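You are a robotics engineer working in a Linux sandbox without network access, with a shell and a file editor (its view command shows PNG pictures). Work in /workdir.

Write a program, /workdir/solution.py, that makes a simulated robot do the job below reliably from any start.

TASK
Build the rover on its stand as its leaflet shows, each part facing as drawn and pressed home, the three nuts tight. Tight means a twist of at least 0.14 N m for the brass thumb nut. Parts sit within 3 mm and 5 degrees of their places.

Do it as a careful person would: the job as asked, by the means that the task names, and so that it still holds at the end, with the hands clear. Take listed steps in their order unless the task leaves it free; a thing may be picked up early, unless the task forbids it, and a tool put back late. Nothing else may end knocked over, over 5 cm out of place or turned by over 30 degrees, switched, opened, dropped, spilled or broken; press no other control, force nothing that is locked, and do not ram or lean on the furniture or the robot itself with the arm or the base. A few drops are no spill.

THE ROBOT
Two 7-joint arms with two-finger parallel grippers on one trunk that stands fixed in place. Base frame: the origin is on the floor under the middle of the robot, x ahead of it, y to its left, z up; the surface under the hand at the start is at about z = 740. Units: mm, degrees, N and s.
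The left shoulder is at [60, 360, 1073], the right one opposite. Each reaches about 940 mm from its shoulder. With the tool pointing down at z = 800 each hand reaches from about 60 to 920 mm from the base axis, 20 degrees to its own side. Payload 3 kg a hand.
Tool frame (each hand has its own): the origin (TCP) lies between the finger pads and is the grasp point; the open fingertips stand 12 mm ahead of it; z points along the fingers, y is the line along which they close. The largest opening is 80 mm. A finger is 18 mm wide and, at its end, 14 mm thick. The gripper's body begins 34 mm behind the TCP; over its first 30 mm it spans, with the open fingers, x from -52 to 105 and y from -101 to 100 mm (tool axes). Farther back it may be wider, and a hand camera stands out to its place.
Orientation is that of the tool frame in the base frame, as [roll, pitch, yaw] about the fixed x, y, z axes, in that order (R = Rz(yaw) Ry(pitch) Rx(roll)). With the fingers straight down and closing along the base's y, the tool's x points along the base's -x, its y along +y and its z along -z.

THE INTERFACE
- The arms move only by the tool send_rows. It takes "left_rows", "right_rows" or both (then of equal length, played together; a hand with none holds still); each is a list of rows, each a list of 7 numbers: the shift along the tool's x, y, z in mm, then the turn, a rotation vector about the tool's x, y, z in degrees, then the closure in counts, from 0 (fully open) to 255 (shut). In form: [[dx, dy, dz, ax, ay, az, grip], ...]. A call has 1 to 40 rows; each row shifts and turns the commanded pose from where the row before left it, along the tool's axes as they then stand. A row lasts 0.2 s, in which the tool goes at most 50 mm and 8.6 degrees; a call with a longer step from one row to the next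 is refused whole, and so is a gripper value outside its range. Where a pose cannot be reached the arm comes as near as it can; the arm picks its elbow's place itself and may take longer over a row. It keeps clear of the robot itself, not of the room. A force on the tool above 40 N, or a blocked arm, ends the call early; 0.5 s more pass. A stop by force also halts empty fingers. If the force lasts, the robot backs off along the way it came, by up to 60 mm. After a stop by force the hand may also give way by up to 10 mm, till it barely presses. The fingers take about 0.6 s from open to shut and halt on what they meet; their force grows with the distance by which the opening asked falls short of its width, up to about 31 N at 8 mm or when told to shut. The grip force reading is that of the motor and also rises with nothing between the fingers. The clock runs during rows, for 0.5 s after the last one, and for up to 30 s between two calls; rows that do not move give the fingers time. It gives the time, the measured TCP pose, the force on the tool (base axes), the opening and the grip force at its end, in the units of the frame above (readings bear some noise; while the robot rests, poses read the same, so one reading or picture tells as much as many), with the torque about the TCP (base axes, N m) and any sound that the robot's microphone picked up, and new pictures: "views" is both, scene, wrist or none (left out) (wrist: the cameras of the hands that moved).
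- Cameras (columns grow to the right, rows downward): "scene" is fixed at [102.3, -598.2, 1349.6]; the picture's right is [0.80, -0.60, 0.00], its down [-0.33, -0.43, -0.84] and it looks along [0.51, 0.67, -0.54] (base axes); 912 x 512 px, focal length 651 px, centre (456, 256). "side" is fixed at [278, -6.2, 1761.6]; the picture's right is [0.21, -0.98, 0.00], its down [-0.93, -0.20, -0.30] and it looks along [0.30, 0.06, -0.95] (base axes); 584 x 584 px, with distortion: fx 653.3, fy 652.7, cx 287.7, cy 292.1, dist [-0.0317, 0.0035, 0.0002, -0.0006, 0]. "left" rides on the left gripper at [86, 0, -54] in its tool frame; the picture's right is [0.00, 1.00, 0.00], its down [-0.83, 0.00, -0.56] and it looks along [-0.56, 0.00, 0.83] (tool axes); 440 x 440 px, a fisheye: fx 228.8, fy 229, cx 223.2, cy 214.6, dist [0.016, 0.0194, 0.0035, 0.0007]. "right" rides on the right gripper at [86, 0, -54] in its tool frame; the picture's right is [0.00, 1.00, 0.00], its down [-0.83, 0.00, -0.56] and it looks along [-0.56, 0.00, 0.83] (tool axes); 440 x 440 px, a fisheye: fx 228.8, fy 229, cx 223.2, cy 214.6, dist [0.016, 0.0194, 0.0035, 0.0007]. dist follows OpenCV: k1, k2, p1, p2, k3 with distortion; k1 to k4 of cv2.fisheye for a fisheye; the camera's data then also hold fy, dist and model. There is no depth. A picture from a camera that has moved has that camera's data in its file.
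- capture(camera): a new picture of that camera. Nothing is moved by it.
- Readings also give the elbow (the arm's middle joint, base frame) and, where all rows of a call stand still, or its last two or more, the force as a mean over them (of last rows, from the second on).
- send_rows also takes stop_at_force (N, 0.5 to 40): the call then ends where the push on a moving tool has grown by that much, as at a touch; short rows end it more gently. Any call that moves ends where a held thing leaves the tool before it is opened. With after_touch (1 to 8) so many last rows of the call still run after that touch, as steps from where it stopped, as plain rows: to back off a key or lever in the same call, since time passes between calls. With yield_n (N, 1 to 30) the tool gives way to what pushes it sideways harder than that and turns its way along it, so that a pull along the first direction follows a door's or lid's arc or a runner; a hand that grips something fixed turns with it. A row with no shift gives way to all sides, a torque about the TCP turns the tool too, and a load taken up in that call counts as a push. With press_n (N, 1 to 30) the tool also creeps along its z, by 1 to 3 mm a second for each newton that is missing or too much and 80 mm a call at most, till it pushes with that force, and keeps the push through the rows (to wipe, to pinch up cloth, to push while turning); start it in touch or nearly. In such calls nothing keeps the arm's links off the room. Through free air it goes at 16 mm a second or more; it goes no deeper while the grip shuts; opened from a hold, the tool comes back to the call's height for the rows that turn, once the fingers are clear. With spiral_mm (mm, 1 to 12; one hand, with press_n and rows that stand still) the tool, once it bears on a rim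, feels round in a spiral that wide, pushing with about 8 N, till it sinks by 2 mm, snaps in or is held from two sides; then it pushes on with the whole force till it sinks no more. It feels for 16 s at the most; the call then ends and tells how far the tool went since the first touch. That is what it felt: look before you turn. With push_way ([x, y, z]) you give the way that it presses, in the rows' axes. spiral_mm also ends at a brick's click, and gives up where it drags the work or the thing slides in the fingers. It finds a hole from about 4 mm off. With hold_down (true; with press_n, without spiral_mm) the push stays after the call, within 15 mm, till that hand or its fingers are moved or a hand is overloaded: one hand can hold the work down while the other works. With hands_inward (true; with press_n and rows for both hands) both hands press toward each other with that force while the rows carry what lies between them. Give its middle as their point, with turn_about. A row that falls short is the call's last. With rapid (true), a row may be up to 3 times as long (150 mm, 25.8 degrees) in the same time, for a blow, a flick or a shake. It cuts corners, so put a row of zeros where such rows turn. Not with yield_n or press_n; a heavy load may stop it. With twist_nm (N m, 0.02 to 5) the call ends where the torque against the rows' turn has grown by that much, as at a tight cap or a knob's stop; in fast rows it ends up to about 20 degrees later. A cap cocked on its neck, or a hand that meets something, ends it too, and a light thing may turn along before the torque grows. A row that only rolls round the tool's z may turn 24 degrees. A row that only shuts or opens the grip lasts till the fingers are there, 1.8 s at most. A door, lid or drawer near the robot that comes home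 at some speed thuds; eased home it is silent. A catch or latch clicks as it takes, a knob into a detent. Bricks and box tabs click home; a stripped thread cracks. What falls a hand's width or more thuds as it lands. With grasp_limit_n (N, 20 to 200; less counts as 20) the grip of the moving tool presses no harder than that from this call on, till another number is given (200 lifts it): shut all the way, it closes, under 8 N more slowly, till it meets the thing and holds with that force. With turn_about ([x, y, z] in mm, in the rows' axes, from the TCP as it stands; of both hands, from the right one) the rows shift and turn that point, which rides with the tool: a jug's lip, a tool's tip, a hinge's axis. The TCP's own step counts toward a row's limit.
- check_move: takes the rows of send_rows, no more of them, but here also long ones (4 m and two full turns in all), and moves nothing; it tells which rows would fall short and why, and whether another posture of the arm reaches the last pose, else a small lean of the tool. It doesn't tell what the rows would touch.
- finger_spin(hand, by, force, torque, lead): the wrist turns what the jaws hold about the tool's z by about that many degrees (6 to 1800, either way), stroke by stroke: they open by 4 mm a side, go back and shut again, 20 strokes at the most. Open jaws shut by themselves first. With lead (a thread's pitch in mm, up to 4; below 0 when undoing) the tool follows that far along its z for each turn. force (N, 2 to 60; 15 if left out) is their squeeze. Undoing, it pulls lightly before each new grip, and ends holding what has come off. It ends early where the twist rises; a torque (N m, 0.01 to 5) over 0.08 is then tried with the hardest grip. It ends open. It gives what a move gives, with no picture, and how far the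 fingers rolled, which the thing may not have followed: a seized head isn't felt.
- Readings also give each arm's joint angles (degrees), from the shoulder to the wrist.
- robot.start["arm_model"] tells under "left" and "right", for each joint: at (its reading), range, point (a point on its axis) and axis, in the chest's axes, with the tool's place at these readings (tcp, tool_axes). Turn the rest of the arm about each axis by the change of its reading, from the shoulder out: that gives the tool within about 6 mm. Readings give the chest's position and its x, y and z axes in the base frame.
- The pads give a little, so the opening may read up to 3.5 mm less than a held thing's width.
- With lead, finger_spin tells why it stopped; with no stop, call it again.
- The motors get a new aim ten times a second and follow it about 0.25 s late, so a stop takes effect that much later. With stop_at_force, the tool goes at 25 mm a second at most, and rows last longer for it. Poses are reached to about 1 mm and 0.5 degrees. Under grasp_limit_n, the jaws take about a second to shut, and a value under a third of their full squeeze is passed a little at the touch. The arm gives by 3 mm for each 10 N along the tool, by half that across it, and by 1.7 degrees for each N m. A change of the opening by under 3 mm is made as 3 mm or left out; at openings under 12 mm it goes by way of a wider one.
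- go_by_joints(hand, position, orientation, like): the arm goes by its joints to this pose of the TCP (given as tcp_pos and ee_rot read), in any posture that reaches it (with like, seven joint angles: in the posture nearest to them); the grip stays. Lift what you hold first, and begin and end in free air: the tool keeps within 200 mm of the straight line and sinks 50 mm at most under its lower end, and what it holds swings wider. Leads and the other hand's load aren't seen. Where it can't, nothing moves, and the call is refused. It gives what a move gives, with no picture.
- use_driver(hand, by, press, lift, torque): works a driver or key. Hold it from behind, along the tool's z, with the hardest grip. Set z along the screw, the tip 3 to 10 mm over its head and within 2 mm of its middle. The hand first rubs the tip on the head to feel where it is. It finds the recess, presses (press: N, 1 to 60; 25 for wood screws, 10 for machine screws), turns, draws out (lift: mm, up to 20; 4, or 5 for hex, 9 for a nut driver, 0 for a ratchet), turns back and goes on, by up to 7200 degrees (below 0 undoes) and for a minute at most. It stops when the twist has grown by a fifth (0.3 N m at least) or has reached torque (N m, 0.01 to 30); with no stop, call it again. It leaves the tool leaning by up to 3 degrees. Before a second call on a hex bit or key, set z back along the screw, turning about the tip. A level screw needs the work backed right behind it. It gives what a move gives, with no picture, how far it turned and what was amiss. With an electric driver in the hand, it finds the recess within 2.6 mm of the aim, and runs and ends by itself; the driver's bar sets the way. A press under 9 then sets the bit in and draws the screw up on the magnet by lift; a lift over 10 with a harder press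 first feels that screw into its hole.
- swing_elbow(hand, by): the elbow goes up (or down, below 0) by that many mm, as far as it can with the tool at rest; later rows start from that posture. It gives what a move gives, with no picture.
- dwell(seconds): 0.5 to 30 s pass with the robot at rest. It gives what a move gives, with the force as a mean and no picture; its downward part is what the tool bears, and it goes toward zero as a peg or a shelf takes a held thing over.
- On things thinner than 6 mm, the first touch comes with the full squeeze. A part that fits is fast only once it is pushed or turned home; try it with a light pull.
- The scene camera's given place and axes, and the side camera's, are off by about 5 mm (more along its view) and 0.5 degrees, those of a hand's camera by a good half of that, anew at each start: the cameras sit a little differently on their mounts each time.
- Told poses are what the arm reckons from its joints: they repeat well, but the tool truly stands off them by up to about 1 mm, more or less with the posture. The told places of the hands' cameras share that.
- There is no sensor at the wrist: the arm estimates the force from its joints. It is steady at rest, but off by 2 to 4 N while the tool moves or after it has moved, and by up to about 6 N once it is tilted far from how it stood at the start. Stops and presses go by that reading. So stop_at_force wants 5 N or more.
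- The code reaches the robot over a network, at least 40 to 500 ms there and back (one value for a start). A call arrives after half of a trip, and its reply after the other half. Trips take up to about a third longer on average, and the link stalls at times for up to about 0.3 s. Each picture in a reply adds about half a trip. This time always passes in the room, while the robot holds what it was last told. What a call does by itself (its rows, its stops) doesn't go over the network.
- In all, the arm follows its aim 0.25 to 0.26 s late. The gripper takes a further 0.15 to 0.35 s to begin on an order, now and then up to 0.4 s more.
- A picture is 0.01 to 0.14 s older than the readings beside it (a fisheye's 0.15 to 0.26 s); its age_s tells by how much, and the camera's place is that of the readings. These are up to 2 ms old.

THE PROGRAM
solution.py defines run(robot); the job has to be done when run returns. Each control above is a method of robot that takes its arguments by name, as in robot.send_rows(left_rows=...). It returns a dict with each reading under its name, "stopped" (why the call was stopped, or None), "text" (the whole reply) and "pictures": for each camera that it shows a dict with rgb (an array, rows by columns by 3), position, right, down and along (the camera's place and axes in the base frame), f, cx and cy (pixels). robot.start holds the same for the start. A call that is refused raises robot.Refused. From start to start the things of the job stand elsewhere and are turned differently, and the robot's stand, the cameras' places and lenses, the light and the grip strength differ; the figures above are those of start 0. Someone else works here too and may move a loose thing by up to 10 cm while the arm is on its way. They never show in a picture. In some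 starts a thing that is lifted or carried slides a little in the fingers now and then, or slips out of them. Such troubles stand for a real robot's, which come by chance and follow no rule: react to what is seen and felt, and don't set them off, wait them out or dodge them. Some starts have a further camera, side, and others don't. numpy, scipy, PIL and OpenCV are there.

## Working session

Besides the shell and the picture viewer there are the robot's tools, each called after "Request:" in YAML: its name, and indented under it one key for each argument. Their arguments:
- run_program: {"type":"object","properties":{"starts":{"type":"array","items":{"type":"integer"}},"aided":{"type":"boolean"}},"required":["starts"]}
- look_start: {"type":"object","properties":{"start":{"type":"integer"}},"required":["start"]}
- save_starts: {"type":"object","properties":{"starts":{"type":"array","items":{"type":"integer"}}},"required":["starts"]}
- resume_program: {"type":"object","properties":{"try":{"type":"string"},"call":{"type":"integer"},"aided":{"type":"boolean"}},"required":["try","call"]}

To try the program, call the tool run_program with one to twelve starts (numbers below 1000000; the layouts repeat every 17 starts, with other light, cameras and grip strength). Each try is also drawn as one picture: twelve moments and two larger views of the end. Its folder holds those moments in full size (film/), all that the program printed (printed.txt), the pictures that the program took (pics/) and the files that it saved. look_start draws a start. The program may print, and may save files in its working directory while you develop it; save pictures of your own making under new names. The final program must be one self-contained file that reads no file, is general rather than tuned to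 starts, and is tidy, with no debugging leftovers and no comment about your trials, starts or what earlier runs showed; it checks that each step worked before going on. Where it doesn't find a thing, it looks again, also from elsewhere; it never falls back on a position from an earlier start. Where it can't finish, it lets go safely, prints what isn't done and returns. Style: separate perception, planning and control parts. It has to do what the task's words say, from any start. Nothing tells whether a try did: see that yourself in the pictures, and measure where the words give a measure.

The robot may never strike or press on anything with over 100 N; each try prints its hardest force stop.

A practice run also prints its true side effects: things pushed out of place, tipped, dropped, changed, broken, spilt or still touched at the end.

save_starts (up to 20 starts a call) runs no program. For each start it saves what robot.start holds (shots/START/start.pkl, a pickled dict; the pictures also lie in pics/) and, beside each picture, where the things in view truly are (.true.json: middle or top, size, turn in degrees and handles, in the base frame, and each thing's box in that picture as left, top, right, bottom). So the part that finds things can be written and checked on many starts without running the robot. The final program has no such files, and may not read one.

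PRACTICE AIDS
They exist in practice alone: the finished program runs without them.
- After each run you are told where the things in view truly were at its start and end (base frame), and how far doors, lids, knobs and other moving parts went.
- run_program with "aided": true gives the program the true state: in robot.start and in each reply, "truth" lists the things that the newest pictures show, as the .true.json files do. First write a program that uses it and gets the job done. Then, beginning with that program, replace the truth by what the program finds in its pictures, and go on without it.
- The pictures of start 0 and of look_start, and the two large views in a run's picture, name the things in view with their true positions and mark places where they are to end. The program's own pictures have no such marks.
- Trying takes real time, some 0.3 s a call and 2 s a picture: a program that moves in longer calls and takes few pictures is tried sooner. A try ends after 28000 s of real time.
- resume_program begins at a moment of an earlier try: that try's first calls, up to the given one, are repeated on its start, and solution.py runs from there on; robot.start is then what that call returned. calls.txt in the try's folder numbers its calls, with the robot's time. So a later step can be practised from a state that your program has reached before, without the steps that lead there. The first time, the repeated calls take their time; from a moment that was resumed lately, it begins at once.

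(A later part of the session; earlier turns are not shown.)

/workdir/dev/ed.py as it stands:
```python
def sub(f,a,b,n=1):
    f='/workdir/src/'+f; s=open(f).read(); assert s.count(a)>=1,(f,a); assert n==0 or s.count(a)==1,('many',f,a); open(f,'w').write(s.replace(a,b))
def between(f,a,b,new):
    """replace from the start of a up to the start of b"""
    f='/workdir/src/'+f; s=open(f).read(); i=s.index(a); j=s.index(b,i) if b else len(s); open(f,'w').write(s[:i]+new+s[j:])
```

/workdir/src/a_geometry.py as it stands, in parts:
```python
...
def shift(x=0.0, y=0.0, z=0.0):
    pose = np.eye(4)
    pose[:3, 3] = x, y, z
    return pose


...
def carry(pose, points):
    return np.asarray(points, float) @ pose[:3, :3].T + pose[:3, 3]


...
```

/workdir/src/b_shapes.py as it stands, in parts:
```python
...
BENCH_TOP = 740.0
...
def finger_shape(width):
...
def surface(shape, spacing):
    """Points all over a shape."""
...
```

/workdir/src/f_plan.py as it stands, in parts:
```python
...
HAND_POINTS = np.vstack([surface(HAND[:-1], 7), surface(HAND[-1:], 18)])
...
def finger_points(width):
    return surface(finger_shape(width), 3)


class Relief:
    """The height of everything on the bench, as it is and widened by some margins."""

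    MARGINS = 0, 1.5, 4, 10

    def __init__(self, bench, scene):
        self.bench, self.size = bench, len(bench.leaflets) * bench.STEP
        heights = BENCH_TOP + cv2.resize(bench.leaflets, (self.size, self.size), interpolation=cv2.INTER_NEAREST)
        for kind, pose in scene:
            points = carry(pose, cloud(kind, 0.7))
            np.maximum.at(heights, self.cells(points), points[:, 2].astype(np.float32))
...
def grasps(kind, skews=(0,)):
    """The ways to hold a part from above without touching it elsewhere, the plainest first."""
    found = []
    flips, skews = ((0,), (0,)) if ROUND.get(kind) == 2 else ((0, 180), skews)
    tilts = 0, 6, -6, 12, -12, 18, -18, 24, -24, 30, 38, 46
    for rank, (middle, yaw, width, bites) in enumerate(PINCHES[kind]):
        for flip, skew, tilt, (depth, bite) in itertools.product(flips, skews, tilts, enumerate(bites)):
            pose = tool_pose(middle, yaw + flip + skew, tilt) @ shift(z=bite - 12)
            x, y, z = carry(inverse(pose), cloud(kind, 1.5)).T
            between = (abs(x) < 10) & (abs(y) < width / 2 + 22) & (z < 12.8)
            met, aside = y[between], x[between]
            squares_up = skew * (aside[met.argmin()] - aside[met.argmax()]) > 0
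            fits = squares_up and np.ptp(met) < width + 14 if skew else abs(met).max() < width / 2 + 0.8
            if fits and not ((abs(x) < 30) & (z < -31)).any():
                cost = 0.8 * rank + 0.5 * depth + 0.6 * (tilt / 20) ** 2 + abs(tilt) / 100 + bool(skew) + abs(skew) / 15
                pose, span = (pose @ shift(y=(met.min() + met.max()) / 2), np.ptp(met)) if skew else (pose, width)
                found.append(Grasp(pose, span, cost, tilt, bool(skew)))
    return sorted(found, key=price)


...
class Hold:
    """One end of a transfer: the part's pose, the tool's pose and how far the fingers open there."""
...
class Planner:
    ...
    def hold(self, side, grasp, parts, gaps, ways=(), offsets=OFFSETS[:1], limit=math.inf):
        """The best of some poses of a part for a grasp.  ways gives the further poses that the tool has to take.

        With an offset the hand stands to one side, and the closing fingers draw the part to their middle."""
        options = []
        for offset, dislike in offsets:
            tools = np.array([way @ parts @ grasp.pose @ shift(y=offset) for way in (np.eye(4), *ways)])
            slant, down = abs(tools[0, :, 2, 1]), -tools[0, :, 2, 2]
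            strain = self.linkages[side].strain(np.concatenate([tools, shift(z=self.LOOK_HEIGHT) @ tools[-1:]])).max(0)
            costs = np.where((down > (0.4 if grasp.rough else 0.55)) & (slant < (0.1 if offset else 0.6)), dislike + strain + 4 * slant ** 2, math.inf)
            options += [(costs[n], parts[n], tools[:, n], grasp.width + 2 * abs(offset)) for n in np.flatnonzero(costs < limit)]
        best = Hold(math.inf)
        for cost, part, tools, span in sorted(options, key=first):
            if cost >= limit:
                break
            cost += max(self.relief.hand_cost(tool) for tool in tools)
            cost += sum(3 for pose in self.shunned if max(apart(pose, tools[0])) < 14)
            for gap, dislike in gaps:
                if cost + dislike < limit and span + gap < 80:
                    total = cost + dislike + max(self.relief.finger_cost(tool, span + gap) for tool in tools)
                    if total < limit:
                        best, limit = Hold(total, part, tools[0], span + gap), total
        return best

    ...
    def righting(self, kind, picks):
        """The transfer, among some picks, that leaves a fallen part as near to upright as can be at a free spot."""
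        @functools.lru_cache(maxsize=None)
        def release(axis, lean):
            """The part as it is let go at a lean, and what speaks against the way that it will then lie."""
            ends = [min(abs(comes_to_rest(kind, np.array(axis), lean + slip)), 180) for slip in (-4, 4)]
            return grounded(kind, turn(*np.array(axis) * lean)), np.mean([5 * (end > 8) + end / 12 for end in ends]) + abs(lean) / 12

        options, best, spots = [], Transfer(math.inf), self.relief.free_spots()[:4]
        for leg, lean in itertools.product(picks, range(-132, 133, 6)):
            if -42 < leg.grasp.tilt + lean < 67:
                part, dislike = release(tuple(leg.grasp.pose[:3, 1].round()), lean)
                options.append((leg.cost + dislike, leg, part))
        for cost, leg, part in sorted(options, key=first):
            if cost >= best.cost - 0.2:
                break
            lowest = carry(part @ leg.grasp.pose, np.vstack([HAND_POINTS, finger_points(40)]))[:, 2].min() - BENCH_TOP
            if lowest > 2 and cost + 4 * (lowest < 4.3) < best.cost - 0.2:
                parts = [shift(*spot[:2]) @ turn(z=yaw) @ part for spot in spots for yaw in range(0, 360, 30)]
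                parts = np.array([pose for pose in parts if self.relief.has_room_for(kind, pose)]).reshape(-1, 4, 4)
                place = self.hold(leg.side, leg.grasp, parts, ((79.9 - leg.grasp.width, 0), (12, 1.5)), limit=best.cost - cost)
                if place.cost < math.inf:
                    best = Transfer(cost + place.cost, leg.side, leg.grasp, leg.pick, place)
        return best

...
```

```bash
cd /workdir; cat dev/t_plan.py | head -40; cat dev/ed.py; (timeout 200 python3 -u dev/t_right.py 0 battery nut 2>&1 | head -30)
```

```text
exec(open('/workdir/dev/lib.py').read())
start=pickle.load(open('/workdir/shots/2/start.pkl','rb')); LK={s:Linkage(start,s) for s in('left','right')}
def ways_of(step,C):
    seat=C@step.seat
    if step.kind=='nut': return [spun(np.eye(4),seat[:3,3],a) for a in(-25,-50)]
    if step.kind=='wheel': return [shift(*-C[:3,:3]@step.way*20)]
    return []
class FB:
    REACH,STEP=520,2
    def __init__(s,C):
        s.middle=np.round(C[:2,3]); g=grid(s.middle,520,740,2)-C[:3,3]; s.leaflets=np.clip(2.3*(g[...,0]-150),0,320).astype(np.float32)*((abs(g[...,1])<200)|(g[...,1]>290)); s.clutter=(25*((g[...,0]<-252)|(g[...,1]>350))).astype(np.float32)
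def world(st):
    C,T=truth(st); B=FB(C); T.append(('bumper',shift(C[0,3]-225,C[1,3]-300,740)@turn(z=st*50)))
    fixed=[('chassis',C),('stand',C)]+[('cradle',p) for k,p in T if k=='wheel']
    if st in R8:
        V,C,S=cal8(st); B=Bench([Sight(v) for v in V if not v.label.startswith('close') and v.label!='cal3'],C[:3,3])
        for k,p in fixed+T: B.account_for(k,p)
    return C,T,B,fixed
for st in [int(a) for a in sys.argv[1:]]:
    C,T,B,fixed=world(st); print('start',st,C[:2,3])
    for step in STEPS:
        t=time.time(); seat=C@step.seat; best=None
        for i,(k,p) in enumerate(T):
            if k==step.kind:
                P=Planner(LK,Relief(B,fixed+T[:i]+T[i+1:])); tr=P.transfer(k,p,seat,ways_of(step,C),best[0].cost if best else math.inf)
                if best is None or tr.cost<best[0].cost: best=tr,i,P
        tr,i,P=best; k,p=T.pop(i); msg=''
        if tr.cost>3 and k!='wheel':
            leg=P.relay(k,p,seat,ways_of(step,C),tr.cost-2)
            if leg.cost<math.inf: msg=f'RELAY {leg.cost:.1f} pick {leg.pick.cost:.1f} tilt {leg.grasp.tilt} skew {leg.grasp.skew} open {leg.pick.opening-leg.grasp.width:.0f}'
        if k=='nut':
            s=P.stroke(seat[:3,3])
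            if s.cost>1.6: msg+=f' stroke {s.cost:.1f} {s.side} tilt {s.grasp.tilt} {s.start} arc {s.arc}'
        fixed.append((k,seat))
        if tr.cost==math.inf: print('  ',step.name,'INF',p[:2,3].round(),msg,f'[{time.time()-t:.1f}s]')
        elif tr.cost>3.5 or msg or time.time()-t>3: print('  ',step.name,f'{tr.cost:.1f} {tr.side} g={tr.grasp.cost:.1f} tilt={tr.grasp.tilt} pick={tr.pick.cost:.1f} place={tr.place.cost:.1f} open={tr.pick.opening-tr.grasp.width:.0f}',np.round(LK[tr.side].posture(tr.place.tool)),msg,f'[{time.time()-t:.1f}s]')
def sub(f,a,b,n=1):
    f='/workdir/src/'+f; s=open(f).read(); assert s.count(a)>=1,(f,a); assert n==0 or s.count(a)==1,('many',f,a); open(f,'w').write(s.replace(a,b))
def between(f,a,b,new):
    """replace from the start of a up to the start of b"""
    f='/workdir/src/'+f; s=open(f).read(); i=s.index(a); j=s.index(b,i) if b else len(s); open(f,'w').write(s[:i]+new+s[j:])
[('bumper', 284, [-135, -120, -90, -60, -45, 0, 45, 60, 90, 120, 135, 180]), ('yellow motor', 48, [-90, 90]), ('driver', 240, [-135, -90, -45, 0, 45, 90, 135, 180]), ('sensor', 306, [-135, -120, -90, -60, -45, 0, 45, 60, 90, 120, 135, 180]), ('battery', 72, [0, 180])]
battery 1304 0.2s
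  up [ 0. -1.  0.] at [518.  26.]: [3 w14 42/24 24>0] 28.5s
  up [0.2 1.  0. ] at [648. 199.]: [3 w14 18/48 12>0] 21.5s
nut 598 0.1s
  up [-0.  0. -1.] at [ 591. -291.]: [27 w22 18/48 114>90] [5 w22 12/48 30>0] 12.1s
  up [1. 0. 0.] at [ 821. -292.]: [6 w22 24/36 30>0] 4.0s
  up [0.8 0.1 0.6] at [ 697. -241.]: [3 w22 35/12 6>0] 5.6s
```

```bash
cd /workdir; python3 - <<'E'
exec(open('/workdir/dev/ed.py').read())
sub('f_plan.py','skew * (aside[met.argmin()] - aside[met.argmax()]) > 0','skew * (aside[met.argmax()] - aside[met.argmin()]) > 0')
E
timeout 300 python3 -u -m cProfile -o /tmp/p.prof dev/t_right.py 0 battery; python3 -c "
import pstats; pstats.Stats('/tmp/p.prof').sort_stats('cumtime').print_stats(22)" | cut -c1-150 | tail -30
```

```text
[('bumper', 280, [-165, -150, -105, -90, -75, -30, -15, 0, 15, 30, 75, 90, 105, 150, 165, 180]), ('yellow motor', 123, [-90, -75, -60, 90, 105, 120]), ('driver', 722, [-165, -150, -120, -105, -90, -75, -60, -30, -15, 0, 15, 30, 60, 75, 90, 105, 120, 150, 165, 180]), ('sensor', 290, [-165, -150, -105, -90, -75, -30, -15, 0, 15, 30, 75, 90, 105, 150, 165, 180]), ('battery', 330, [-165, -150, -30, -15, 0, 15, 30, 150, 165, 180])]
battery 1304 0.3s
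  up [ 0. -1.  0.] at [518.  26.]: [3 w14 42/24 24>0] 31.7s
  up [0.2 1.  0. ] at [648. 199.]: [3 w14 18/48 12>0] 25.1s
         21372975 function calls (21357806 primitive calls) in 57.916 seconds

   Ordered by: cumulative time
   List reduced from 2371 to 22 due to restriction <22>

   ncalls  tottime  percall  cumtime  percall filename:lineno(function)
    406/1    0.004    0.000   57.918   57.918 {built-in method builtins.exec}
        1    0.003    0.003   57.918   57.918 dev/t_right.py:1(<module>)
        2    0.014    0.007   56.355   28.178 /workdir/src/f_plan.py:280(picks)
     5216    0.103    0.000   56.336    0.011 /workdir/src/f_plan.py:255(pick)
     5223    1.764    0.000   56.264    0.011 /workdir/src/f_plan.py:231(hold)
   194860    0.119    0.000   37.262    0.000 {built-in method builtins.max}
   233592    0.139    0.000   23.672    0.000 /workdir/src/f_plan.py:246(<genexpr>)
   116796    0.166    0.000   23.534    0.000 /workdir/src/f_plan.py:112(hand_cost)
   194195    8.994    0.000   17.575    0.000 /workdir/src/f_plan.py:101(room)
   465497   13.541    0.000   16.721    0.000 /workdir/src/f_plan.py:98(cells)
    46951    1.614    0.000   16.312    0.000 /workdir/src/f_plan.py:43(strain)
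    46951    3.614    0.000   13.963    0.000 /workdir/src/f_plan.py:27(posture)
   154118    0.088    0.000   13.470    0.000 /workdir/src/f_plan.py:250(<genexpr>)
    77059    0.973    0.000   13.382    0.000 /workdir/src/f_plan.py:116(finger_cost)
   194191    2.891    0.000   10.582    0.000 /workdir/src/f_plan.py:109(in_clutter)
  1361615    1.627    0.000    6.320    0.000 /workdir/src/a_geometry.py:93(dot)
  2364610    5.368    0.000    5.368    0.000 {method 'reduce' of 'numpy.ufunc' objects}
   199444    4.678    0.000    5.113    0.000 /workdir/src/a_geometry.py:51(carry)
   657338    2.062    0.000    4.910    0.000 /workdir/src/a_geometry.py:98(unit)
  1364727    0.398    0.000    4.698    0.000 {method 'sum' of 'numpy.ndarray' objects}
   375608    1.172    0.000    3.168    0.000 /workdir/src/a_geometry.py:102(across)
```

```bash
cd /workdir; python3 - <<'E'
exec(open('/workdir/dev/ed.py').read())
sub('f_plan.py','''    return surface(finger_shape(width), 3)
''','''    return surface(finger_shape(width), 3)


@functools.lru_cache(maxsize=None)
def hand_corners(width):
    points = np.vstack([HAND_POINTS, finger_points(width)])
    return points[ConvexHull(points).vertices]


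def headroom(tools, width):
    """How far the hand and its fingers keep above the bench at some poses."""
    return (tools[..., 2, :3] @ hand_corners(round(width)).T).min(-1) + tools[..., 2, 3] - BENCH_TOP
''')
between('f_plan.py','''        options = []
        for offset, dislike in offsets:''','''        best = Hold(math.inf)
        for cost, part''','''        options, tools = [], parts @ grasp.pose
        steep = -tools[:, 2, 2] > (0.4 if grasp.rough else 0.55)
        parts = parts[steep & (abs(tools[:, 2, 1]) < 0.6) & (headroom(tools, grasp.width) > 0.3)]
        for offset, dislike in offsets if len(parts) else ():
            tools = np.array([way @ parts @ grasp.pose @ shift(y=offset) for way in (np.eye(4), *ways)])
            slant = abs(tools[0, :, 2, 1])
            strain = self.linkages[side].strain(np.concatenate([tools, shift(z=self.LOOK_HEIGHT) @ tools[-1:]])).max(0)
            costs = np.where(offset and slant > 0.1, math.inf, dislike + strain + 4 * slant ** 2)
            options += [(costs[n], parts[n], tools[:, n], grasp.width + 2 * abs(offset)) for n in np.flatnonzero(costs < limit)]
''')
sub('f_plan.py','''lowest = carry(part @ leg.grasp.pose, np.vstack([HAND_POINTS, finger_points(40)]))[:, 2].min() - BENCH_TOP''','''lowest = headroom(part @ leg.grasp.pose, 40)''')
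E
(timeout 560 python3 -u dev/t_right.py 0 battery nut sleeve wheel bumper deck > /tmp/r1.txt 2>&1 &  timeout 560 python3 -u dev/t_right.py 0 "yellow motor" sensor radio driver > /tmp/r2.txt 2>&1; wait); cat /tmp/r1.txt /tmp/r2.txt
```

```text
[('bumper', 280, [-165, -150, -105, -90, -75, -30, -15, 0, 15, 30, 75, 90, 105, 150, 165, 180]), ('yellow motor', 123, [-90, -75, -60, 90, 105, 120]), ('driver', 722, [-165, -150, -120, -105, -90, -75, -60, -30, -15, 0, 15, 30, 60, 75, 90, 105, 120, 150, 165, 180]), ('sensor', 290, [-165, -150, -105, -90, -75, -30, -15, 0, 15, 30, 75, 90, 105, 150, 165, 180]), ('battery', 330, [-165, -150, -30, -15, 0, 15, 30, 150, 165, 180])]
battery 1304 0.2s
  up [ 0. -1.  0.] at [518.  26.]: [3 w14 42/24 24>0] 14.9s
  up [0.2 1.  0. ] at [648. 199.]: [3 w14 18/48 12>0] 15.7s
nut 598 0.1s
  up [-0.  0. -1.] at [ 591. -291.]: [27 w22 18/48 114>90] [5 w22 12/48 30>0] 2.8s
  up [1. 0. 0.] at [ 821. -292.]: [6 w22 24/36 30>0] 1.4s
  up [0.8 0.1 0.6] at [ 697. -241.]: [3 w22 35/12 6>0] 1.5s
sleeve 658 0.1s
  up [1.  0.1 0. ] at [769. -43.]: [19 w14 17/60 18>0] 1.4s
wheel 1372 0.4s
  up [ 0. -1.  0.] at [ 829. -173.]: [5 w56 18/66 6>0] 2.1s
  up [0. 1. 0.] at [763. 248.]: [3 w56 48/30 12>0] 3.6s
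bumper 2432 0.5s
  up [-0.  0. -1.] at [755. 179.]: [24 w21 24/66 90>90] [11 w75 18/48 24>0] 1.5s
  up [-1.  0.  0.] at [678. 204.]: [10 w75 18/48 24>0] 1.6s
  up [0.7 0.  0.7] at [ 770. -224.]: [3 w56 20/24 0>0] 1.3s
  up [1. 0. 0.] at [691. -85.]: [15 w56 6/48 36>43] [3 w56 11/48 6>6] 1.6s
deck 18 0.9s
  up [-0.  0. -1.] at [649. 256.]: NONE(0) 0.1s
[('bumper', 280, [-165, -150, -105, -90, -75, -30, -15, 0, 15, 30, 75, 90, 105, 150, 165, 180]), ('yellow motor', 123, [-90, -75, -60, 90, 105, 120]), ('driver', 722, [-165, -150, -120, -105, -90, -75, -60, -30, -15, 0, 15, 30, 60, 75, 90, 105, 120, 150, 165, 180]), ('sensor', 290, [-165, -150, -105, -90, -75, -30, -15, 0, 15, 30, 75, 90, 105, 150, 165, 180]), ('battery', 330, [-165, -150, -30, -15, 0, 15, 30, 150, 165, 180])]
yellow motor 2446 0.6s
  up [0. 1. 0.] at [518.  26.]: [7 w64 6/48 36>1] 1.8s
  up [-0.  0. -1.] at [648. 199.]: [17 w64 30/66 84>90] [11 w64 23/54 42>0] 1.7s
  up [ 0.4 -0.9  0. ] at [ 591. -291.]: NONE(0) 0.4s
  up [ 0.3 -0.9  0.2] at [ 821. -292.]: [8 w64 24/24 36>1] 0.7s
  up [ 0.3 -0.9 -0.4] at [ 697. -241.]: [8 w64 29/54 36>1] 1.1s
  up [-1.  0.  0.] at [769. -43.]: [10 w19 24/54 12>0] 3.6s
  up [-0.9 -0.5  0. ] at [ 829. -173.]: NONE(0) 1.7s
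  up [-0.8 -0.6  0.2] at [763. 248.]: NONE(0) 1.3s
  up [1. 0. 0.] at [755. 179.]: [8 w37 6/60 24>0] 1.0s
sensor 2524 0.6s
  up [-1.  0.  0.] at [678. 204.]: [8 w42 24/54 12>0] 0.8s
  up [1. 0. 0.] at [ 770. -224.]: [6 w43 18/60 12>0] 1.3s
  up [ 0.2  0.  -1. ] at [691. -85.]: [25 w14 16/54 114>90] [5 w14 8/54 42>0] 2.3s
  up [0.  0.6 0.8] at [569. 107.]: [3 w14 7/42 0>0] 3.8s
  up [ 0.  -0.6  0.8] at [598.  12.]: [1 w14 29/6 0>0] 2.0s
  up [0.1 1.  0. ] at [553. 160.]: [5 w14 13/54 24>0] 2.1s
  up [ 0.1 -1.   0. ] at [ 609. -327.]: [6 w14 7/48 48>0] 1.8s
radio 2576 0.5s
  up [ 0.   1.  -0.3] at [592. 175.]: [14 w34 27/54 24>0] 1.6s
  up [-0.  -1.  -0.3] at [ 639. -123.]: [15 w34 27/54 24>24] [2 w34 12/12 0>0] 1.9s
  up [0.  0.8 0.6] at [540. 244.]: [4 w34 9/48 12>0] 1.5s
  up [ 0.  -0.8  0.6] at [ 495. -189.]: [3 w34 33/12 6>0] 1.5s
  up [0. 1. 0.] at [505. 240.]: [12 w34 18/54 18>18] [4 w34 30/42 6>0] 2.0s
  up [ 0. -1.  0.] at [570. -28.]: [12 w34 42/24 24>24] [2 w34 6/30 0>0] 1.7s
  up [ 0.7  0.  -0.7] at [ 698. -267.]: [20 w22 39/24 72>51] [3 w22 15/48 18>0] 2.1s
  up [ 0.8  0.  -0.5] at [ 518. -207.]: [14 w22 14/60 48>51] [3 w22 15/48 18>0] 1.7s
  up [0.8 0.  0.6] at [ 556. -119.]: [3 w22 2/42 12>0] 1.7s
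  up [-0.8  0.   0.6] at [ 483. -198.]: [3 w22 8/48 12>0] 1.5s
  up [-1.   0.  -0.1] at [ 756. -147.]: [5 w22 12/48 36>0] 1.6s
  up [-0.8  0.5 -0.3] at [ 778. -253.]: NONE(0) 0.7s
  up [-0.8 -0.5 -0.3] at [ 490. -213.]: NONE(0) 0.7s
driver 2580 0.5s
  up [-0.  0. -1.] at [737. 114.]: [25 w22 24/48 108>102] [11 w22 1/60 42>1] 2.3s
  up [-0.  -1.  -0.2] at [818.  51.]: NONE(0) 1.2s
  up [ 0.   1.  -0.2] at [563. -33.]: [16 w34 5/48 48>51] [3 w34 9/42 0>0] 1.6s
  up [0.  0.8 0.6] at [527. 205.]: [4 w34 9/42 0>0] 1.3s
  up [ 0.  -0.8  0.6] at [485. 221.]: [4 w34 15/48 18>18] [3 w34 30/48 0>0] 1.4s
  up [-0.4 -0.7 -0.6] at [539.  85.]: [28 w34 23/54 72>72] [6 w34 0/54 18>18] [2 w34 12/30 0>0] 1.0s
  up [-0.4  0.7 -0.6] at [607. 111.]: [27 w34 29/42 72>72] [5 w34 6/48 18>18] [3 w34 30/48 0>0] 1.2s
  up [ 0.9  0.  -0.4] at [ 618. -324.]: [18 w22 11/54 72>51] [3 w22 9/48 12>0] 1.6s
  up [0.8 0.  0.6] at [537. 196.]: [3 w22 8/48 12>0] 1.5s
  up [-0.8  0.   0.6] at [ 748. -145.]: [4 w22 14/42 24>0] 1.8s
  up [-1.   0.  -0.2] at [ 533. -134.]: [5 w22 11/48 42>1] 1.8s
  up [-0.9 -0.2 -0.3] at [ 678. -243.]: [17 w22 17/24 72>51] [3 w22 9/48 12>0] 1.5s
  up [-0.9  0.2 -0.3] at [629. 126.]: [12 w22 17/54 42>1] 1.7s
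```

```bash
cd /workdir; grep -h -B1 -A3 "left the tool\|leaves" runs/012_start*/log.txt | cut -c1-330 | head -50; grep -c . runs/012_start127/log.txt
```

```text
[117 t=179]    . l n=3  [691.1 343.9 794.6] yaw=97 err=0.9/0.3 w=55.1 F [2.8 1.7 1. ] T [0.11, 0.21, 0.22] q [  3  38  -2 108   2  35 -83] 
[118 t=180]    . l n=2  [691.7 343.8 839.7] yaw=97 err=0.5/0.1 w=45.1 F [ 0.8  2.1 -0.2] T [-0.04, 0.08, -0.02] q [  3  33  -2 109   2  39 -82] stopped in row 2 (left hand): the held thing left the tool; the commanded pose is now the measured one
[119 t=183]    . l n=11  [612.9  29.4 830.1] yaw=-180 err=0.6/0.3 w=0.0 F [1.9 1.7 1.5] T [0.05, 0.2, -0.03] q [ 43  36 -13 105  12  40  23] 
[119 t=183] SETBACK the part slipped out of the fingers
[120 t=185]    . l n=5  [657.9   2.2 923.2] yaw=149 err=0.6/0.2 w=0.0 F [ 1.   2.3 -0.5] T [0.01, 0.05, 0.17] q [37 42 -8 78  5 71 -3] 
--
[195 t=273]    . l n=2  [692.5 343.2 838.3] yaw=97 err=1.1/0.4 w=55.1 F [ 0.8 -0.7 -0.9] T [0.29, 0.19, 0.02] q [ -2  33   4 108  -4  39 -79] 
[196 t=276]    . l n=11  [653.  191.5 838.7] yaw=137 err=166.6/42.7 w=0.0 F [2.6 0.5 1.5] T [0.2, 0.38, -0.01] q [ 17  31  -1 112   1  37 -28] stopped in row 6 (left hand): the held thing left the tool; the commanded pose is now the measured one
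[196 t=276] SETBACK the part slipped out of the fingers
[197 t=277]    . l n=4  [703.1 177.3 923.7] yaw=164 err=0.6/0.4 w=0.0 F [1.  1.6 1.2] T [-0.12, 0.14, 0.09] q [20 36 -6 87  4 67 -2] 
[198 t=278]    . l n=1  [703.3 177.3 923.5] yaw=164 err=0.5/0.2 w=0.0 F [0.9 1.5 0.6] T [-0.06, 0.1, 0.12] q [20 36 -6 87  4 67 -2] 
--
[220 t=310]    . r n=3  [628.6 -99.8 793.9] yaw=-86 err=1.1/0.3 w=18.5 F [-1.5  0.5 -2.2] T [0.0, -0.13, -0.08] q [ -4  42  29 108 -31  38 -50] 
[221 t=314]    . r n=12  [607.3 -78.8 789.7] yaw=180 err=0.5/0.2 w=0.0 F [-2.2 -0.2 -0.9] T [0.08, -0.23, -0.08] q [ 15  37  12 111 -14  33  36] stopped in row 12 (right hand): the held thing left the tool; the commanded pose is now the measured one
[221 t=314] SETBACK the part slipped out of the fingers
[222 t=315]    . r n=4  [654.3 -54.5 923.4] yaw=-153 err=0.4/0.2 w=0.0 F [-0.9  0.7 -2.2] T [-0.12, 0.09, -0.01] q [ 11  37  20  88 -12  68   7] 
[223 t=316]    . r n=1  [654.3 -54.5 923.1] yaw=-153 err=0.6/0.2 w=0.0 F [-0.9  0.8 -2.1] T [-0.13, 0.1, 0.02] q [ 11  37  20  88 -12  68   7] 
1100
```

```bash
cd /workdir; cat src/d_fit.py; sed -n 1,208p src/c_render.py
```

```text
class Camera:
    """A hand camera, with what has been learned about its mount and about the colour of the bench in it."""

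    def __init__(self, data):
        self.lens = Lens(data)
        self.mount = np.zeros(6)
        self.bench = None

    def bench_colour(self, image):
        pixels = image[:280:3, 30:-30:3].reshape(-1, 3)
        pixels = pixels[pixels[:, 1] > 35]
        hues = np.log((pixels[:, ::2] + 1) / (pixels[:, 1:2] + 1))
        if self.bench is None:
            near = (hues[:, 0] < -0.06) & (hues[:, 0] > -0.5) & (hues[:, 1] < 0.0) & (hues[:, 1] > -0.35)
            self.bench = np.median(pixels[near], 0) if near.any() else np.array([100.0, 125.0, 108.0])
        hue = np.log(self.bench[::2] / self.bench[1])
        for _ in range(3):
            near = np.linalg.norm(hues - hue, axis=1) < 0.07
            if near.sum() < 300:
                return self.bench
            hue = np.median(hues[near], 0)
        return np.exp([hue[0], 0, hue[1]]) * np.percentile(pixels[near, 1], 60)


class View:
    """A picture of a hand camera, with the hand that took it."""

    def __init__(self, camera, data, tool, width):
        self.camera, self.lens, self.tool, self.width = camera, camera.lens, tool.copy(), width
        self.image = data["rgb"].astype(np.float32)
        self.told = shift(*data["position"])
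        self.told[:3, :3] = Rotation.from_matrix(np.array([data["right"], data["down"], data["along"]]).T).as_matrix()
        self.up = self.told[2, :3]
        self.bench = camera.bench_colour(self.image)
        self.tints = np.array(list(COLOURS.values())) * self.bench
        rays = self.lens.rays[1]
        in_tool = rays @ (tool[:3, :3].T @ self.told[:3, :3]).T.astype(np.float32)
        under_palm = (in_tool[..., 0] < 0) & (in_tool[..., 2] < -0.4 * in_tool[..., 0])
        self.usable = ((rays[..., 2] > 0.53) & ~under_palm).astype(np.float32)

    @property
    def pose(self):
        return self.told @ nudge(self.camera.mount)

    @property
    def fingers(self):
        return finger_shape(self.width), self.tool

    def edges(self, reach):
        return edge_field(blur(self.image, 0.6), self.bench, 0.02, reach)

    def pixel(self, points):
        return self.lens.pixel(carry(inverse(self.pose), points))

    def on_level(self, pixels, height):
        """Where the rays of some pixels meet a level plane."""
        pose = self.pose
        rays = self.lens.ray(pixels) @ pose[:3, :3].T
        return pose[:3, 3] + rays * ((height - pose[2, 3]) / np.minimum(rays[..., 2:], -1e-3))

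    def in_camera(self, scene):
        back = inverse(self.pose)
        return [(shape, back @ pose) for shape, pose in scene]


class Body:
    """A shape whose pose is to be fitted.  spread tells how far it may be off, in the axes of frame."""

    def __init__(self, shape, pose, spread, frame=None):
        self.shape, self.pose, self.spread = shape, pose, np.maximum(spread, 1e-3)
        self.frame = pose if frame is None else frame
        self.in_frame = inverse(self.frame) @ pose
        self.step = np.zeros(6)


def body_equations(view, comparison, points, moving, frame):
    """Normal equations for a body and for the camera.  The body's size in the picture tells little of its distance."""
    seen = points[moving]
    receding = np.broadcast_to(seen.mean(0) * 2 / math.sqrt(len(seen)), seen.shape)[..., None]
    motion = np.dstack([rigid_motion(seen, frame), -rigid_motion(seen, np.eye(4)), receding])
    square, push = (term / 0.2 ** 2 for term in comparison.equations(view.lens, points, moving, motion))
    share = square[:12, 12] / (square[12, 12] + 1)
    return square[:12, :12] - np.outer(share, square[12, :12]), push[:12] - share * push[12]


def refine(views, bodies, others=(), levels=(2, 1, 0.5, 0, 0), mounts=False):
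    """Move the bodies, and with mounts the cameras, till their drawings match the views."""
    cameras = list({id(view.camera): view.camera for view in views}.values()) if mounts else []
    spread = [body.spread for body in bodies] + [(3, 3, 3, 0.4, 0.4, 0.4)] * len(cameras)
    spread = np.concatenate(spread + [(0.25, 0.25, 0.25, 0.08, 0.08, 0.08) if len(views) > 1 else (1e-3,) * 6] * len(views))
    state = np.concatenate([body.step for body in bodies] + [camera.mount for camera in cameras] + [np.zeros(6 * len(views))])
    blocks = state.reshape(-1, 6)
    for softness in levels:
        normal, pull = np.diag(spread ** -2.0), -state / spread ** 2
        for number, view in enumerate(views, len(bodies) + len(cameras)):
            back = inverse(view.pose @ nudge(blocks[number]))
            scene = [(shape, back @ pose) for shape, pose in [(body.shape, body.pose) for body in bodies] + [view.fingers, *others]]
            window = window_around(view.lens, scene[:len(bodies)], 8 + 3 * int(softness))
            if window is None:
                continue
            drawing = Drawing(view.lens, scene, window, 1 if softness >= 1 else 2)
            comparison = Comparison(view, drawing, softness)
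            face, points = drawing.foremost(2 + int(1.5 * softness))
            for index, body in enumerate(bodies):
                moving = (drawing.owner[face] == index) & (comparison.weight > 0)
                if moving.sum() < 20:
                    continue
                frame = back @ body.frame @ shift(*body.step[:3])
                square, push = body_equations(view, comparison, points, moving, frame)
                spreading = np.zeros((12, len(state)))
                spreading[:6, 6 * index:6 * index + 6] = spreading[6:, 6 * number:6 * number + 6] = np.eye(6)
                if mounts:
                    column = 6 * (len(bodies) + cameras.index(view.camera))
                    spreading[6:, column:column + 6] = np.eye(6)
                normal += spreading.T @ square @ spreading
                pull += spreading.T @ push
        state += np.linalg.solve(normal, pull) * 1.35
        for body, step in zip(bodies, blocks):
            body.step, body.pose = step.copy(), body.frame @ nudge(step) @ body.in_frame
        for camera, mount in zip(cameras, blocks[len(bodies):]):
            camera.mount = mount.copy()
    return bodies[0].pose


def slide_between(before, after, shape, pose):
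    """How a held part, at a pose in the tool's frame, has slid along the pads from one view to the next.

    Gives the change of that pose, and how well the part's edges agree after it."""
    scene = before.in_camera([(shape, before.tool @ pose), before.fingers])
    left, top, right, bottom = window = window_around(before.lens, scene[:1], 5)
    drawing = Drawing(before.lens, scene, window, 1)
    face, points = drawing.foremost(2)
    fingers = cv2.dilate((drawing.owner[drawing.face] == 1).astype(np.uint8), np.ones((9, 9), np.uint8))
    edges, target = before.edges(5)[top:bottom, left:right], after.edges(5)
    usable = (drawing.owner[face] == 0) & (fingers == 0) & (before.usable[top:bottom, left:right] > 0)
    strong = usable & (np.linalg.norm(edges, axis=2) > 0.5)
    if strong.sum() < 20:
        return np.eye(4), 1.0
    eye, few = inverse(before.tool) @ before.pose, np.s_[::strong.sum() // 400 + 1]
    points, edges = carry(eye, points[strong][few]), edges[strong][few]
    middle, pinch = points.mean(0), 7 * UP
    ray = unit((middle - eye[:3, 3]) * (1, 0, 1))
    shifts = np.array([a * ray + b * np.cross(ray, (0, 1, 0)) for a in np.arange(-9, 9.1) for b in np.arange(-9, 9.1, 0.25)])
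    options = []
    for pitch in np.arange(-30, 30.1, 1.5):
        spin = shift(*middle) @ turn(y=pitch) @ shift(*-middle)
        pixels = before.lens.pixel(carry(inverse(eye), carry(spin, points) + shifts[:, None])).astype(np.float32)
        scores = (cv2.remap(target, pixels, None, cv2.INTER_LINEAR) * edges).sum((1, 2)) / (edges * edges).sum()
        ways = carry(spin, pinch) - pinch + shifts
        merits = scores - 0.012 * np.hypot(np.linalg.norm(ways * (2, 1, 1), axis=1), pitch / 2)
        options.append((merits.max(), shift(*shifts[merits.argmax()]) @ spin, scores[merits.argmax()]))
        if pitch == 0:
            options.append((scores[len(shifts) // 2] + 0.04, np.eye(4), scores[len(shifts) // 2]))
    return max(options, key=first)[1:]


def merged(scene):
    """Several shapes at their poses as one shape."""
    return [Solid(MATERIALS[solid.material], pose @ solid.pose, solid.half, solid.round) for shape, pose in scene for solid in shape]
# ----------------------------------------------------------------------------
# Perception: pictures, drawing of shapes, fitting of drawn shapes to pictures
# ----------------------------------------------------------------------------


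FAR = 1e4
SHARPNESS = 0.8


class Lens:
    """The fisheye of a hand camera, with two by two rays for each pixel."""

    def __init__(self, data):
        self.focal = np.array([data["f"], data.get("fy", data["f"])], float)
        self.centre = np.array([data["cx"], data["cy"]], float)
        self.dist = np.asarray(data["dist"], float)
        self.rows, self.cols = data["rgb"].shape[:2]
        row, col = np.mgrid[:2 * self.rows, :2 * self.cols]
        fine = (np.dstack([col, row]) + np.random.default_rng(0).random(col.shape + (2,))) / 2 - 0.5
        row, col = np.mgrid[:self.rows, :self.cols]
        self.rays = {1: self.ray(np.dstack([col, row])).astype(np.float32), 2: self.ray(fine).astype(np.float32)}

    def pixel(self, points):
        radial = np.hypot(points[..., 0], points[..., 1]) + 1e-9
        angle = np.arctan2(radial, points[..., 2])
        return points[..., :2] * (self._bend(angle) / radial)[..., None] * self.focal + self.centre

    def ray(self, pixels):
        flat = (np.asarray(pixels, float) - self.centre) / self.focal
        bent = np.hypot(flat[..., 0], flat[..., 1]) + 1e-9
        angles = np.linspace(0, 1.6, 3200)
        angle = np.interp(bent, self._bend(angles), angles)
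        return np.concatenate([flat * (np.sin(angle) / bent)[..., None], np.cos(angle)[..., None]], -1)

    def _bend(self, angle):
        square, k = angle * angle, self.dist
        return angle * (1 + square * (k[0] + square * (k[1] + square * (k[2] + square * k[3]))))


class Drawing:
    """Solids cast into a window (left, top, right, bottom) of a picture.

    scene lists (shape, pose in the camera's frame).  For each ray, face holds the number of the face that it meets
    (0 for none) and depth how far away that is."""

    CORNERS = np.array([c for c in itertools.product((-1, 0, 1), repeat=3)], float)

    def __init__(self, lens, scene, window, fineness):
        self.window, self.fineness = window, fineness
        left, top, right, bottom = (fineness * edge for edge in window)
        self.rays = lens.rays[fineness][top:bottom, left:right]
        self.face = np.zeros(self.rays.shape[:2], np.int32)
        self.depth = np.full(self.rays.shape[:2], FAR, np.float32)
        self.solids = [(owner, solid, pose @ solid.pose) for owner, (shape, pose) in enumerate(scene) for solid in shape]
        for number, (_, solid, pose) in enumerate(self.solids):
            outline = (lens.pixel(carry(pose, self.CORNERS * solid.half)) + 0.5) * fineness - (left, top)
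            slack = 2 + 0.04 * np.ptp(outline, axis=0).max()
            (x0, y0), (x1, y1) = np.maximum(outline.min(0) - slack, 0).astype(int), (outline.max(0) + slack).astype(int)
            area = np.s_[y0:max(y1, 0), x0:max(x1, 0)]
            if self.depth[area].size:
                depth, side = self._cast(solid, pose, self.rays[area])
                nearer = depth < self.depth[area]
                self.depth[area][nearer] = depth[nearer]
                self.face[area][nearer] = side[nearer] + (1 + 3 * number)
        self.owner = np.array([-1] + [owner for owner, _, _ in self.solids for _ in range(3)])
        self.material = np.array([0] + [solid.material for _, solid, _ in self.solids for _ in range(3)])

    @staticmethod
    def _cast(solid, pose, rays):
        start = (-pose[:3, 3] @ pose[:3, :3] / solid.half).astype(np.float32)
        way = np.tensordot((pose[:3, :3] / solid.half).T.astype(np.float32), rays, (1, 2))
        with np.errstate(all="ignore"):
            pace = 1 / way
            middle, spread = -start[:, None, None] * pace, np.abs(pace)
            enter, leave = middle - spread, middle + spread
            if solid.round:
                square = way[0] * way[0] + way[1] * way[1]
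                nearest = -(start[0] * way[0] + start[1] * way[1]) / square
                chord = np.sqrt(nearest * nearest - (start[0] ** 2 + start[1] ** 2 - 1) / square)
                wall, side, out = nearest - chord, 0, nearest + chord
            else:
                wall, side, out = np.maximum(enter[0], enter[1]), enter[1] > enter[0], np.minimum(leave[0], leave[1])
            depth = np.maximum(wall, enter[2])
            met = (depth < np.minimum(out, leave[2])) & (depth > 0)
            return np.where(met, depth, np.float32(FAR)), np.where(enter[2] > wall, 2, side)

    def per_pixel(self, values):
        """A value for each ray, averaged over each pixel."""
        size = self.window[2] - self.window[0], self.window[3] - self.window[1]
        return cv2.resize(values.astype(np.float32, copy=False), size, interpolation=cv2.INTER_AREA)

    def per_face(self, values):
        """A value for each pixel, summed over each face."""
        spread = cv2.resize(values, self.face.shape[::-1], interpolation=cv2.INTER_NEAREST)
        return np.bincount(self.face.ravel(), spread.ravel(), len(self.owner)) / self.fineness ** 2

    def foremost(self, reach):
        """For each pixel, the face and the point nearest to the camera within reach: an edge moves with these."""
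        fine, size = self.fineness, 2 * reach * self.fineness + 1
        order = np.round(np.minimum(self.depth, 2000) * 4).astype(np.float64) * 4096 + self.face
        order = cv2.erode(order, np.ones((size, size), np.uint8))[::fine, ::fine]
        return (order % 4096).astype(int), self.rays[::fine, ::fine] * (order // 4096 / 4)[..., None]

    def lighting(self, up):
        """How bright each face should be: the light comes from above."""
        light = [1.0]
        for _, solid, pose in self.solids:
            rise = -np.sign(pose[:3, 3] @ pose[:3, :3]) * (up @ pose[:3, :3])
            if solid.round:
                rise[0] = 0.8 * math.sqrt(max(0.0, 1 - rise[2] ** 2))
            light.extend(0.62 + 0.38 * np.maximum(rise, -0.3))
        return np.array(light)


def blur(image, sigma):
    return cv2.GaussianBlur(image, (0, 0), sigma, borderType=cv2.BORDER_REPLICATE)


def edge_field(image, bench, floor, reach):
    """For each pixel, the doubled direction of its edge, which is the same from either side; faint edges count for less."""
    dx, dy = (cv2.Scharr(np.log(image + 0.15 * bench.mean()).astype(np.float32), cv2.CV_32F, n, 1 - n) / 32 for n in (1, 0))
    strongest = cv2.dilate((dx * dx + dy * dy).sum(2), np.ones((reach, reach), np.uint8))
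    return np.dstack([(dx * dx - dy * dy).sum(2), 2 * (dx * dy).sum(2)]) / (strongest + 3 * floor ** 2)[..., None]


def window_around(lens, scene, margin):
    corners = np.vstack([carry(pose @ solid.pose, Drawing.CORNERS * solid.half) for shape, pose in scene for solid in shape])
    pixels = lens.pixel(corners)
    left, top = np.maximum(pixels.min(0) - margin, 0).astype(int)
    right, bottom = np.minimum(pixels.max(0) + margin, (lens.cols, lens.rows)).astype(int)
    return (left, top, right, bottom) if right - left > 8 and bottom - top > 8 else None


class Comparison:
    """A drawing, coloured to match its window of a picture, and what is left over."""

    def __init__(self, view, drawing, softness, free_colours=True):
        left, top, right, bottom = drawing.window
        seen, usable = view.image[top:bottom, left:right], view.usable[top:bottom, left:right]
        sigma = math.hypot(SHARPNESS, softness)
        seen = blur(seen, softness) if softness else seen
        empty = blur(drawing.per_pixel(drawing.face == 0), sigma)
        vague = blur(drawing.per_pixel((drawing.material == VAGUE)[drawing.face]), sigma)
        backdrop = self._backdrop(seen, empty, usable, 2.0 + 3 * softness)
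        tint, light = view.tints, drawing.lighting(view.up)
        shade = np.ones(len(light))
        self.weight = usable * np.clip(1 - 6 * vague, 0, 1)
        trust = self.weight * (1 - empty)
        for round_ in range(4 if free_colours else 1):
            if round_:
                tint, shade = self._recolour(drawing, seen - drawn, trust, sigma, tint, shade, light)
            colours = (tint[drawing.material] * (shade * light)[:, None]).astype(np.float32)
            colours[0] = 0
            drawn = blur(drawing.per_pixel(colours[drawing.face]), sigma) + empty[..., None] * backdrop
        level = blur(self.weight * drawn.mean(2), 4 + 3 * softness) + 1e-3
        gain = (blur(self.weight * seen.mean(2), 4 + 3 * softness) + 1e-3) / level
        self.tint, self.seen, self.backdrop, self.empty = tint, seen, backdrop, empty
        self.drawn = drawn * gain[..., None] if free_colours else drawn
        self.scale = 1 / (0.25 * view.bench.mean() + blur(seen.mean(2), 2.5))
        self.error = self._emphasise(seen - self.drawn)

    def _emphasise(self, difference):
        """Shadows and highlights change the brightness, so differences of hue count for more."""
        return (difference - 0.55 * difference.mean(2, keepdims=True)) * self.scale[..., None]

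    @staticmethod
    def _backdrop(seen, empty, usable, sigma):
        clear = (np.clip(empty * 12 - 11, 0, 1) * usable).astype(np.float32)
        total, weight = 1e-7 * seen, 1e-7
        for share, size in ((1, sigma), (0.003, 3 * sigma)):
            total = total + share * blur(seen * clear[..., None], size)
            weight = weight + share * blur(clear, size)[..., None]
        return total / weight

    @staticmethod
    def _recolour(drawing, rest, trust, sigma, tint, shade, light):
        rest = blur(rest * trust[..., None], sigma)
        area = drawing.per_face(blur(trust, sigma))
        sums = np.stack([drawing.per_face(np.ascontiguousarray(rest[..., c])) for c in range(3)], 1)
        base = tint[drawing.material] * light[:, None]
        change = ((sums * base).sum(1) / (base * base).sum(1) - 4 * (shade - 1)) / (area + 4)
        change = np.clip(shade + change, 0.3, 2.5) - shade
        sums -= (change * area)[:, None] * base
        shade = shade + change
        bright = shade * light
        extent = np.bincount(drawing.material, area * bright * bright, len(tint)) + 4
        tint = tint + np.stack([np.bincount(drawing.material, sums[:, c] * bright, len(tint)) / extent for c in range(3)], 1)
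        return np.maximum(tint, 3), shade

    def equations(self, lens, points, moving, motion):
        """Normal equations for a motion (points x 3 x freedoms, in the camera's frame) of the pixels that move."""
        slopes = [self._emphasise(cv2.Scharr(self.drawn, cv2.CV_32F, dx, 1 - dx) / 32)[moving] for dx in (1, 0)]
        points, error = points[moving].astype(float), self.error[moving]
        here = lens.pixel(points)
        flow = np.stack([(lens.pixel(points + 0.01 * axis) - here) / 0.01 for axis in np.eye(3)], -1)
        slope = -np.stack(slopes, -1) @ flow @ motion
        size = (error * error).sum(1)
        edges = (slopes[0] ** 2 + slopes[1] ** 2).sum(1)
        weight = self.weight[moving] / (1 + size / (0.04 ** 2 + 0.5 * edges))
        weighted = (slope * weight[:, None, None]).reshape(-1, motion.shape[-1])
        return weighted.T @ slope.reshape(weighted.shape), weighted.T @ error.ravel()


def rigid_motion(points, frame):
    """How points move for a shift (mm) and a turn (degrees) in the axes of a frame."""
    arms = points - frame[:3, 3]
    axes = frame[:3, :3].T
    return np.stack([np.broadcast_to(a, arms.shape) for a in axes] + [np.cross(np.radians(a), arms) for a in axes], -1)
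```

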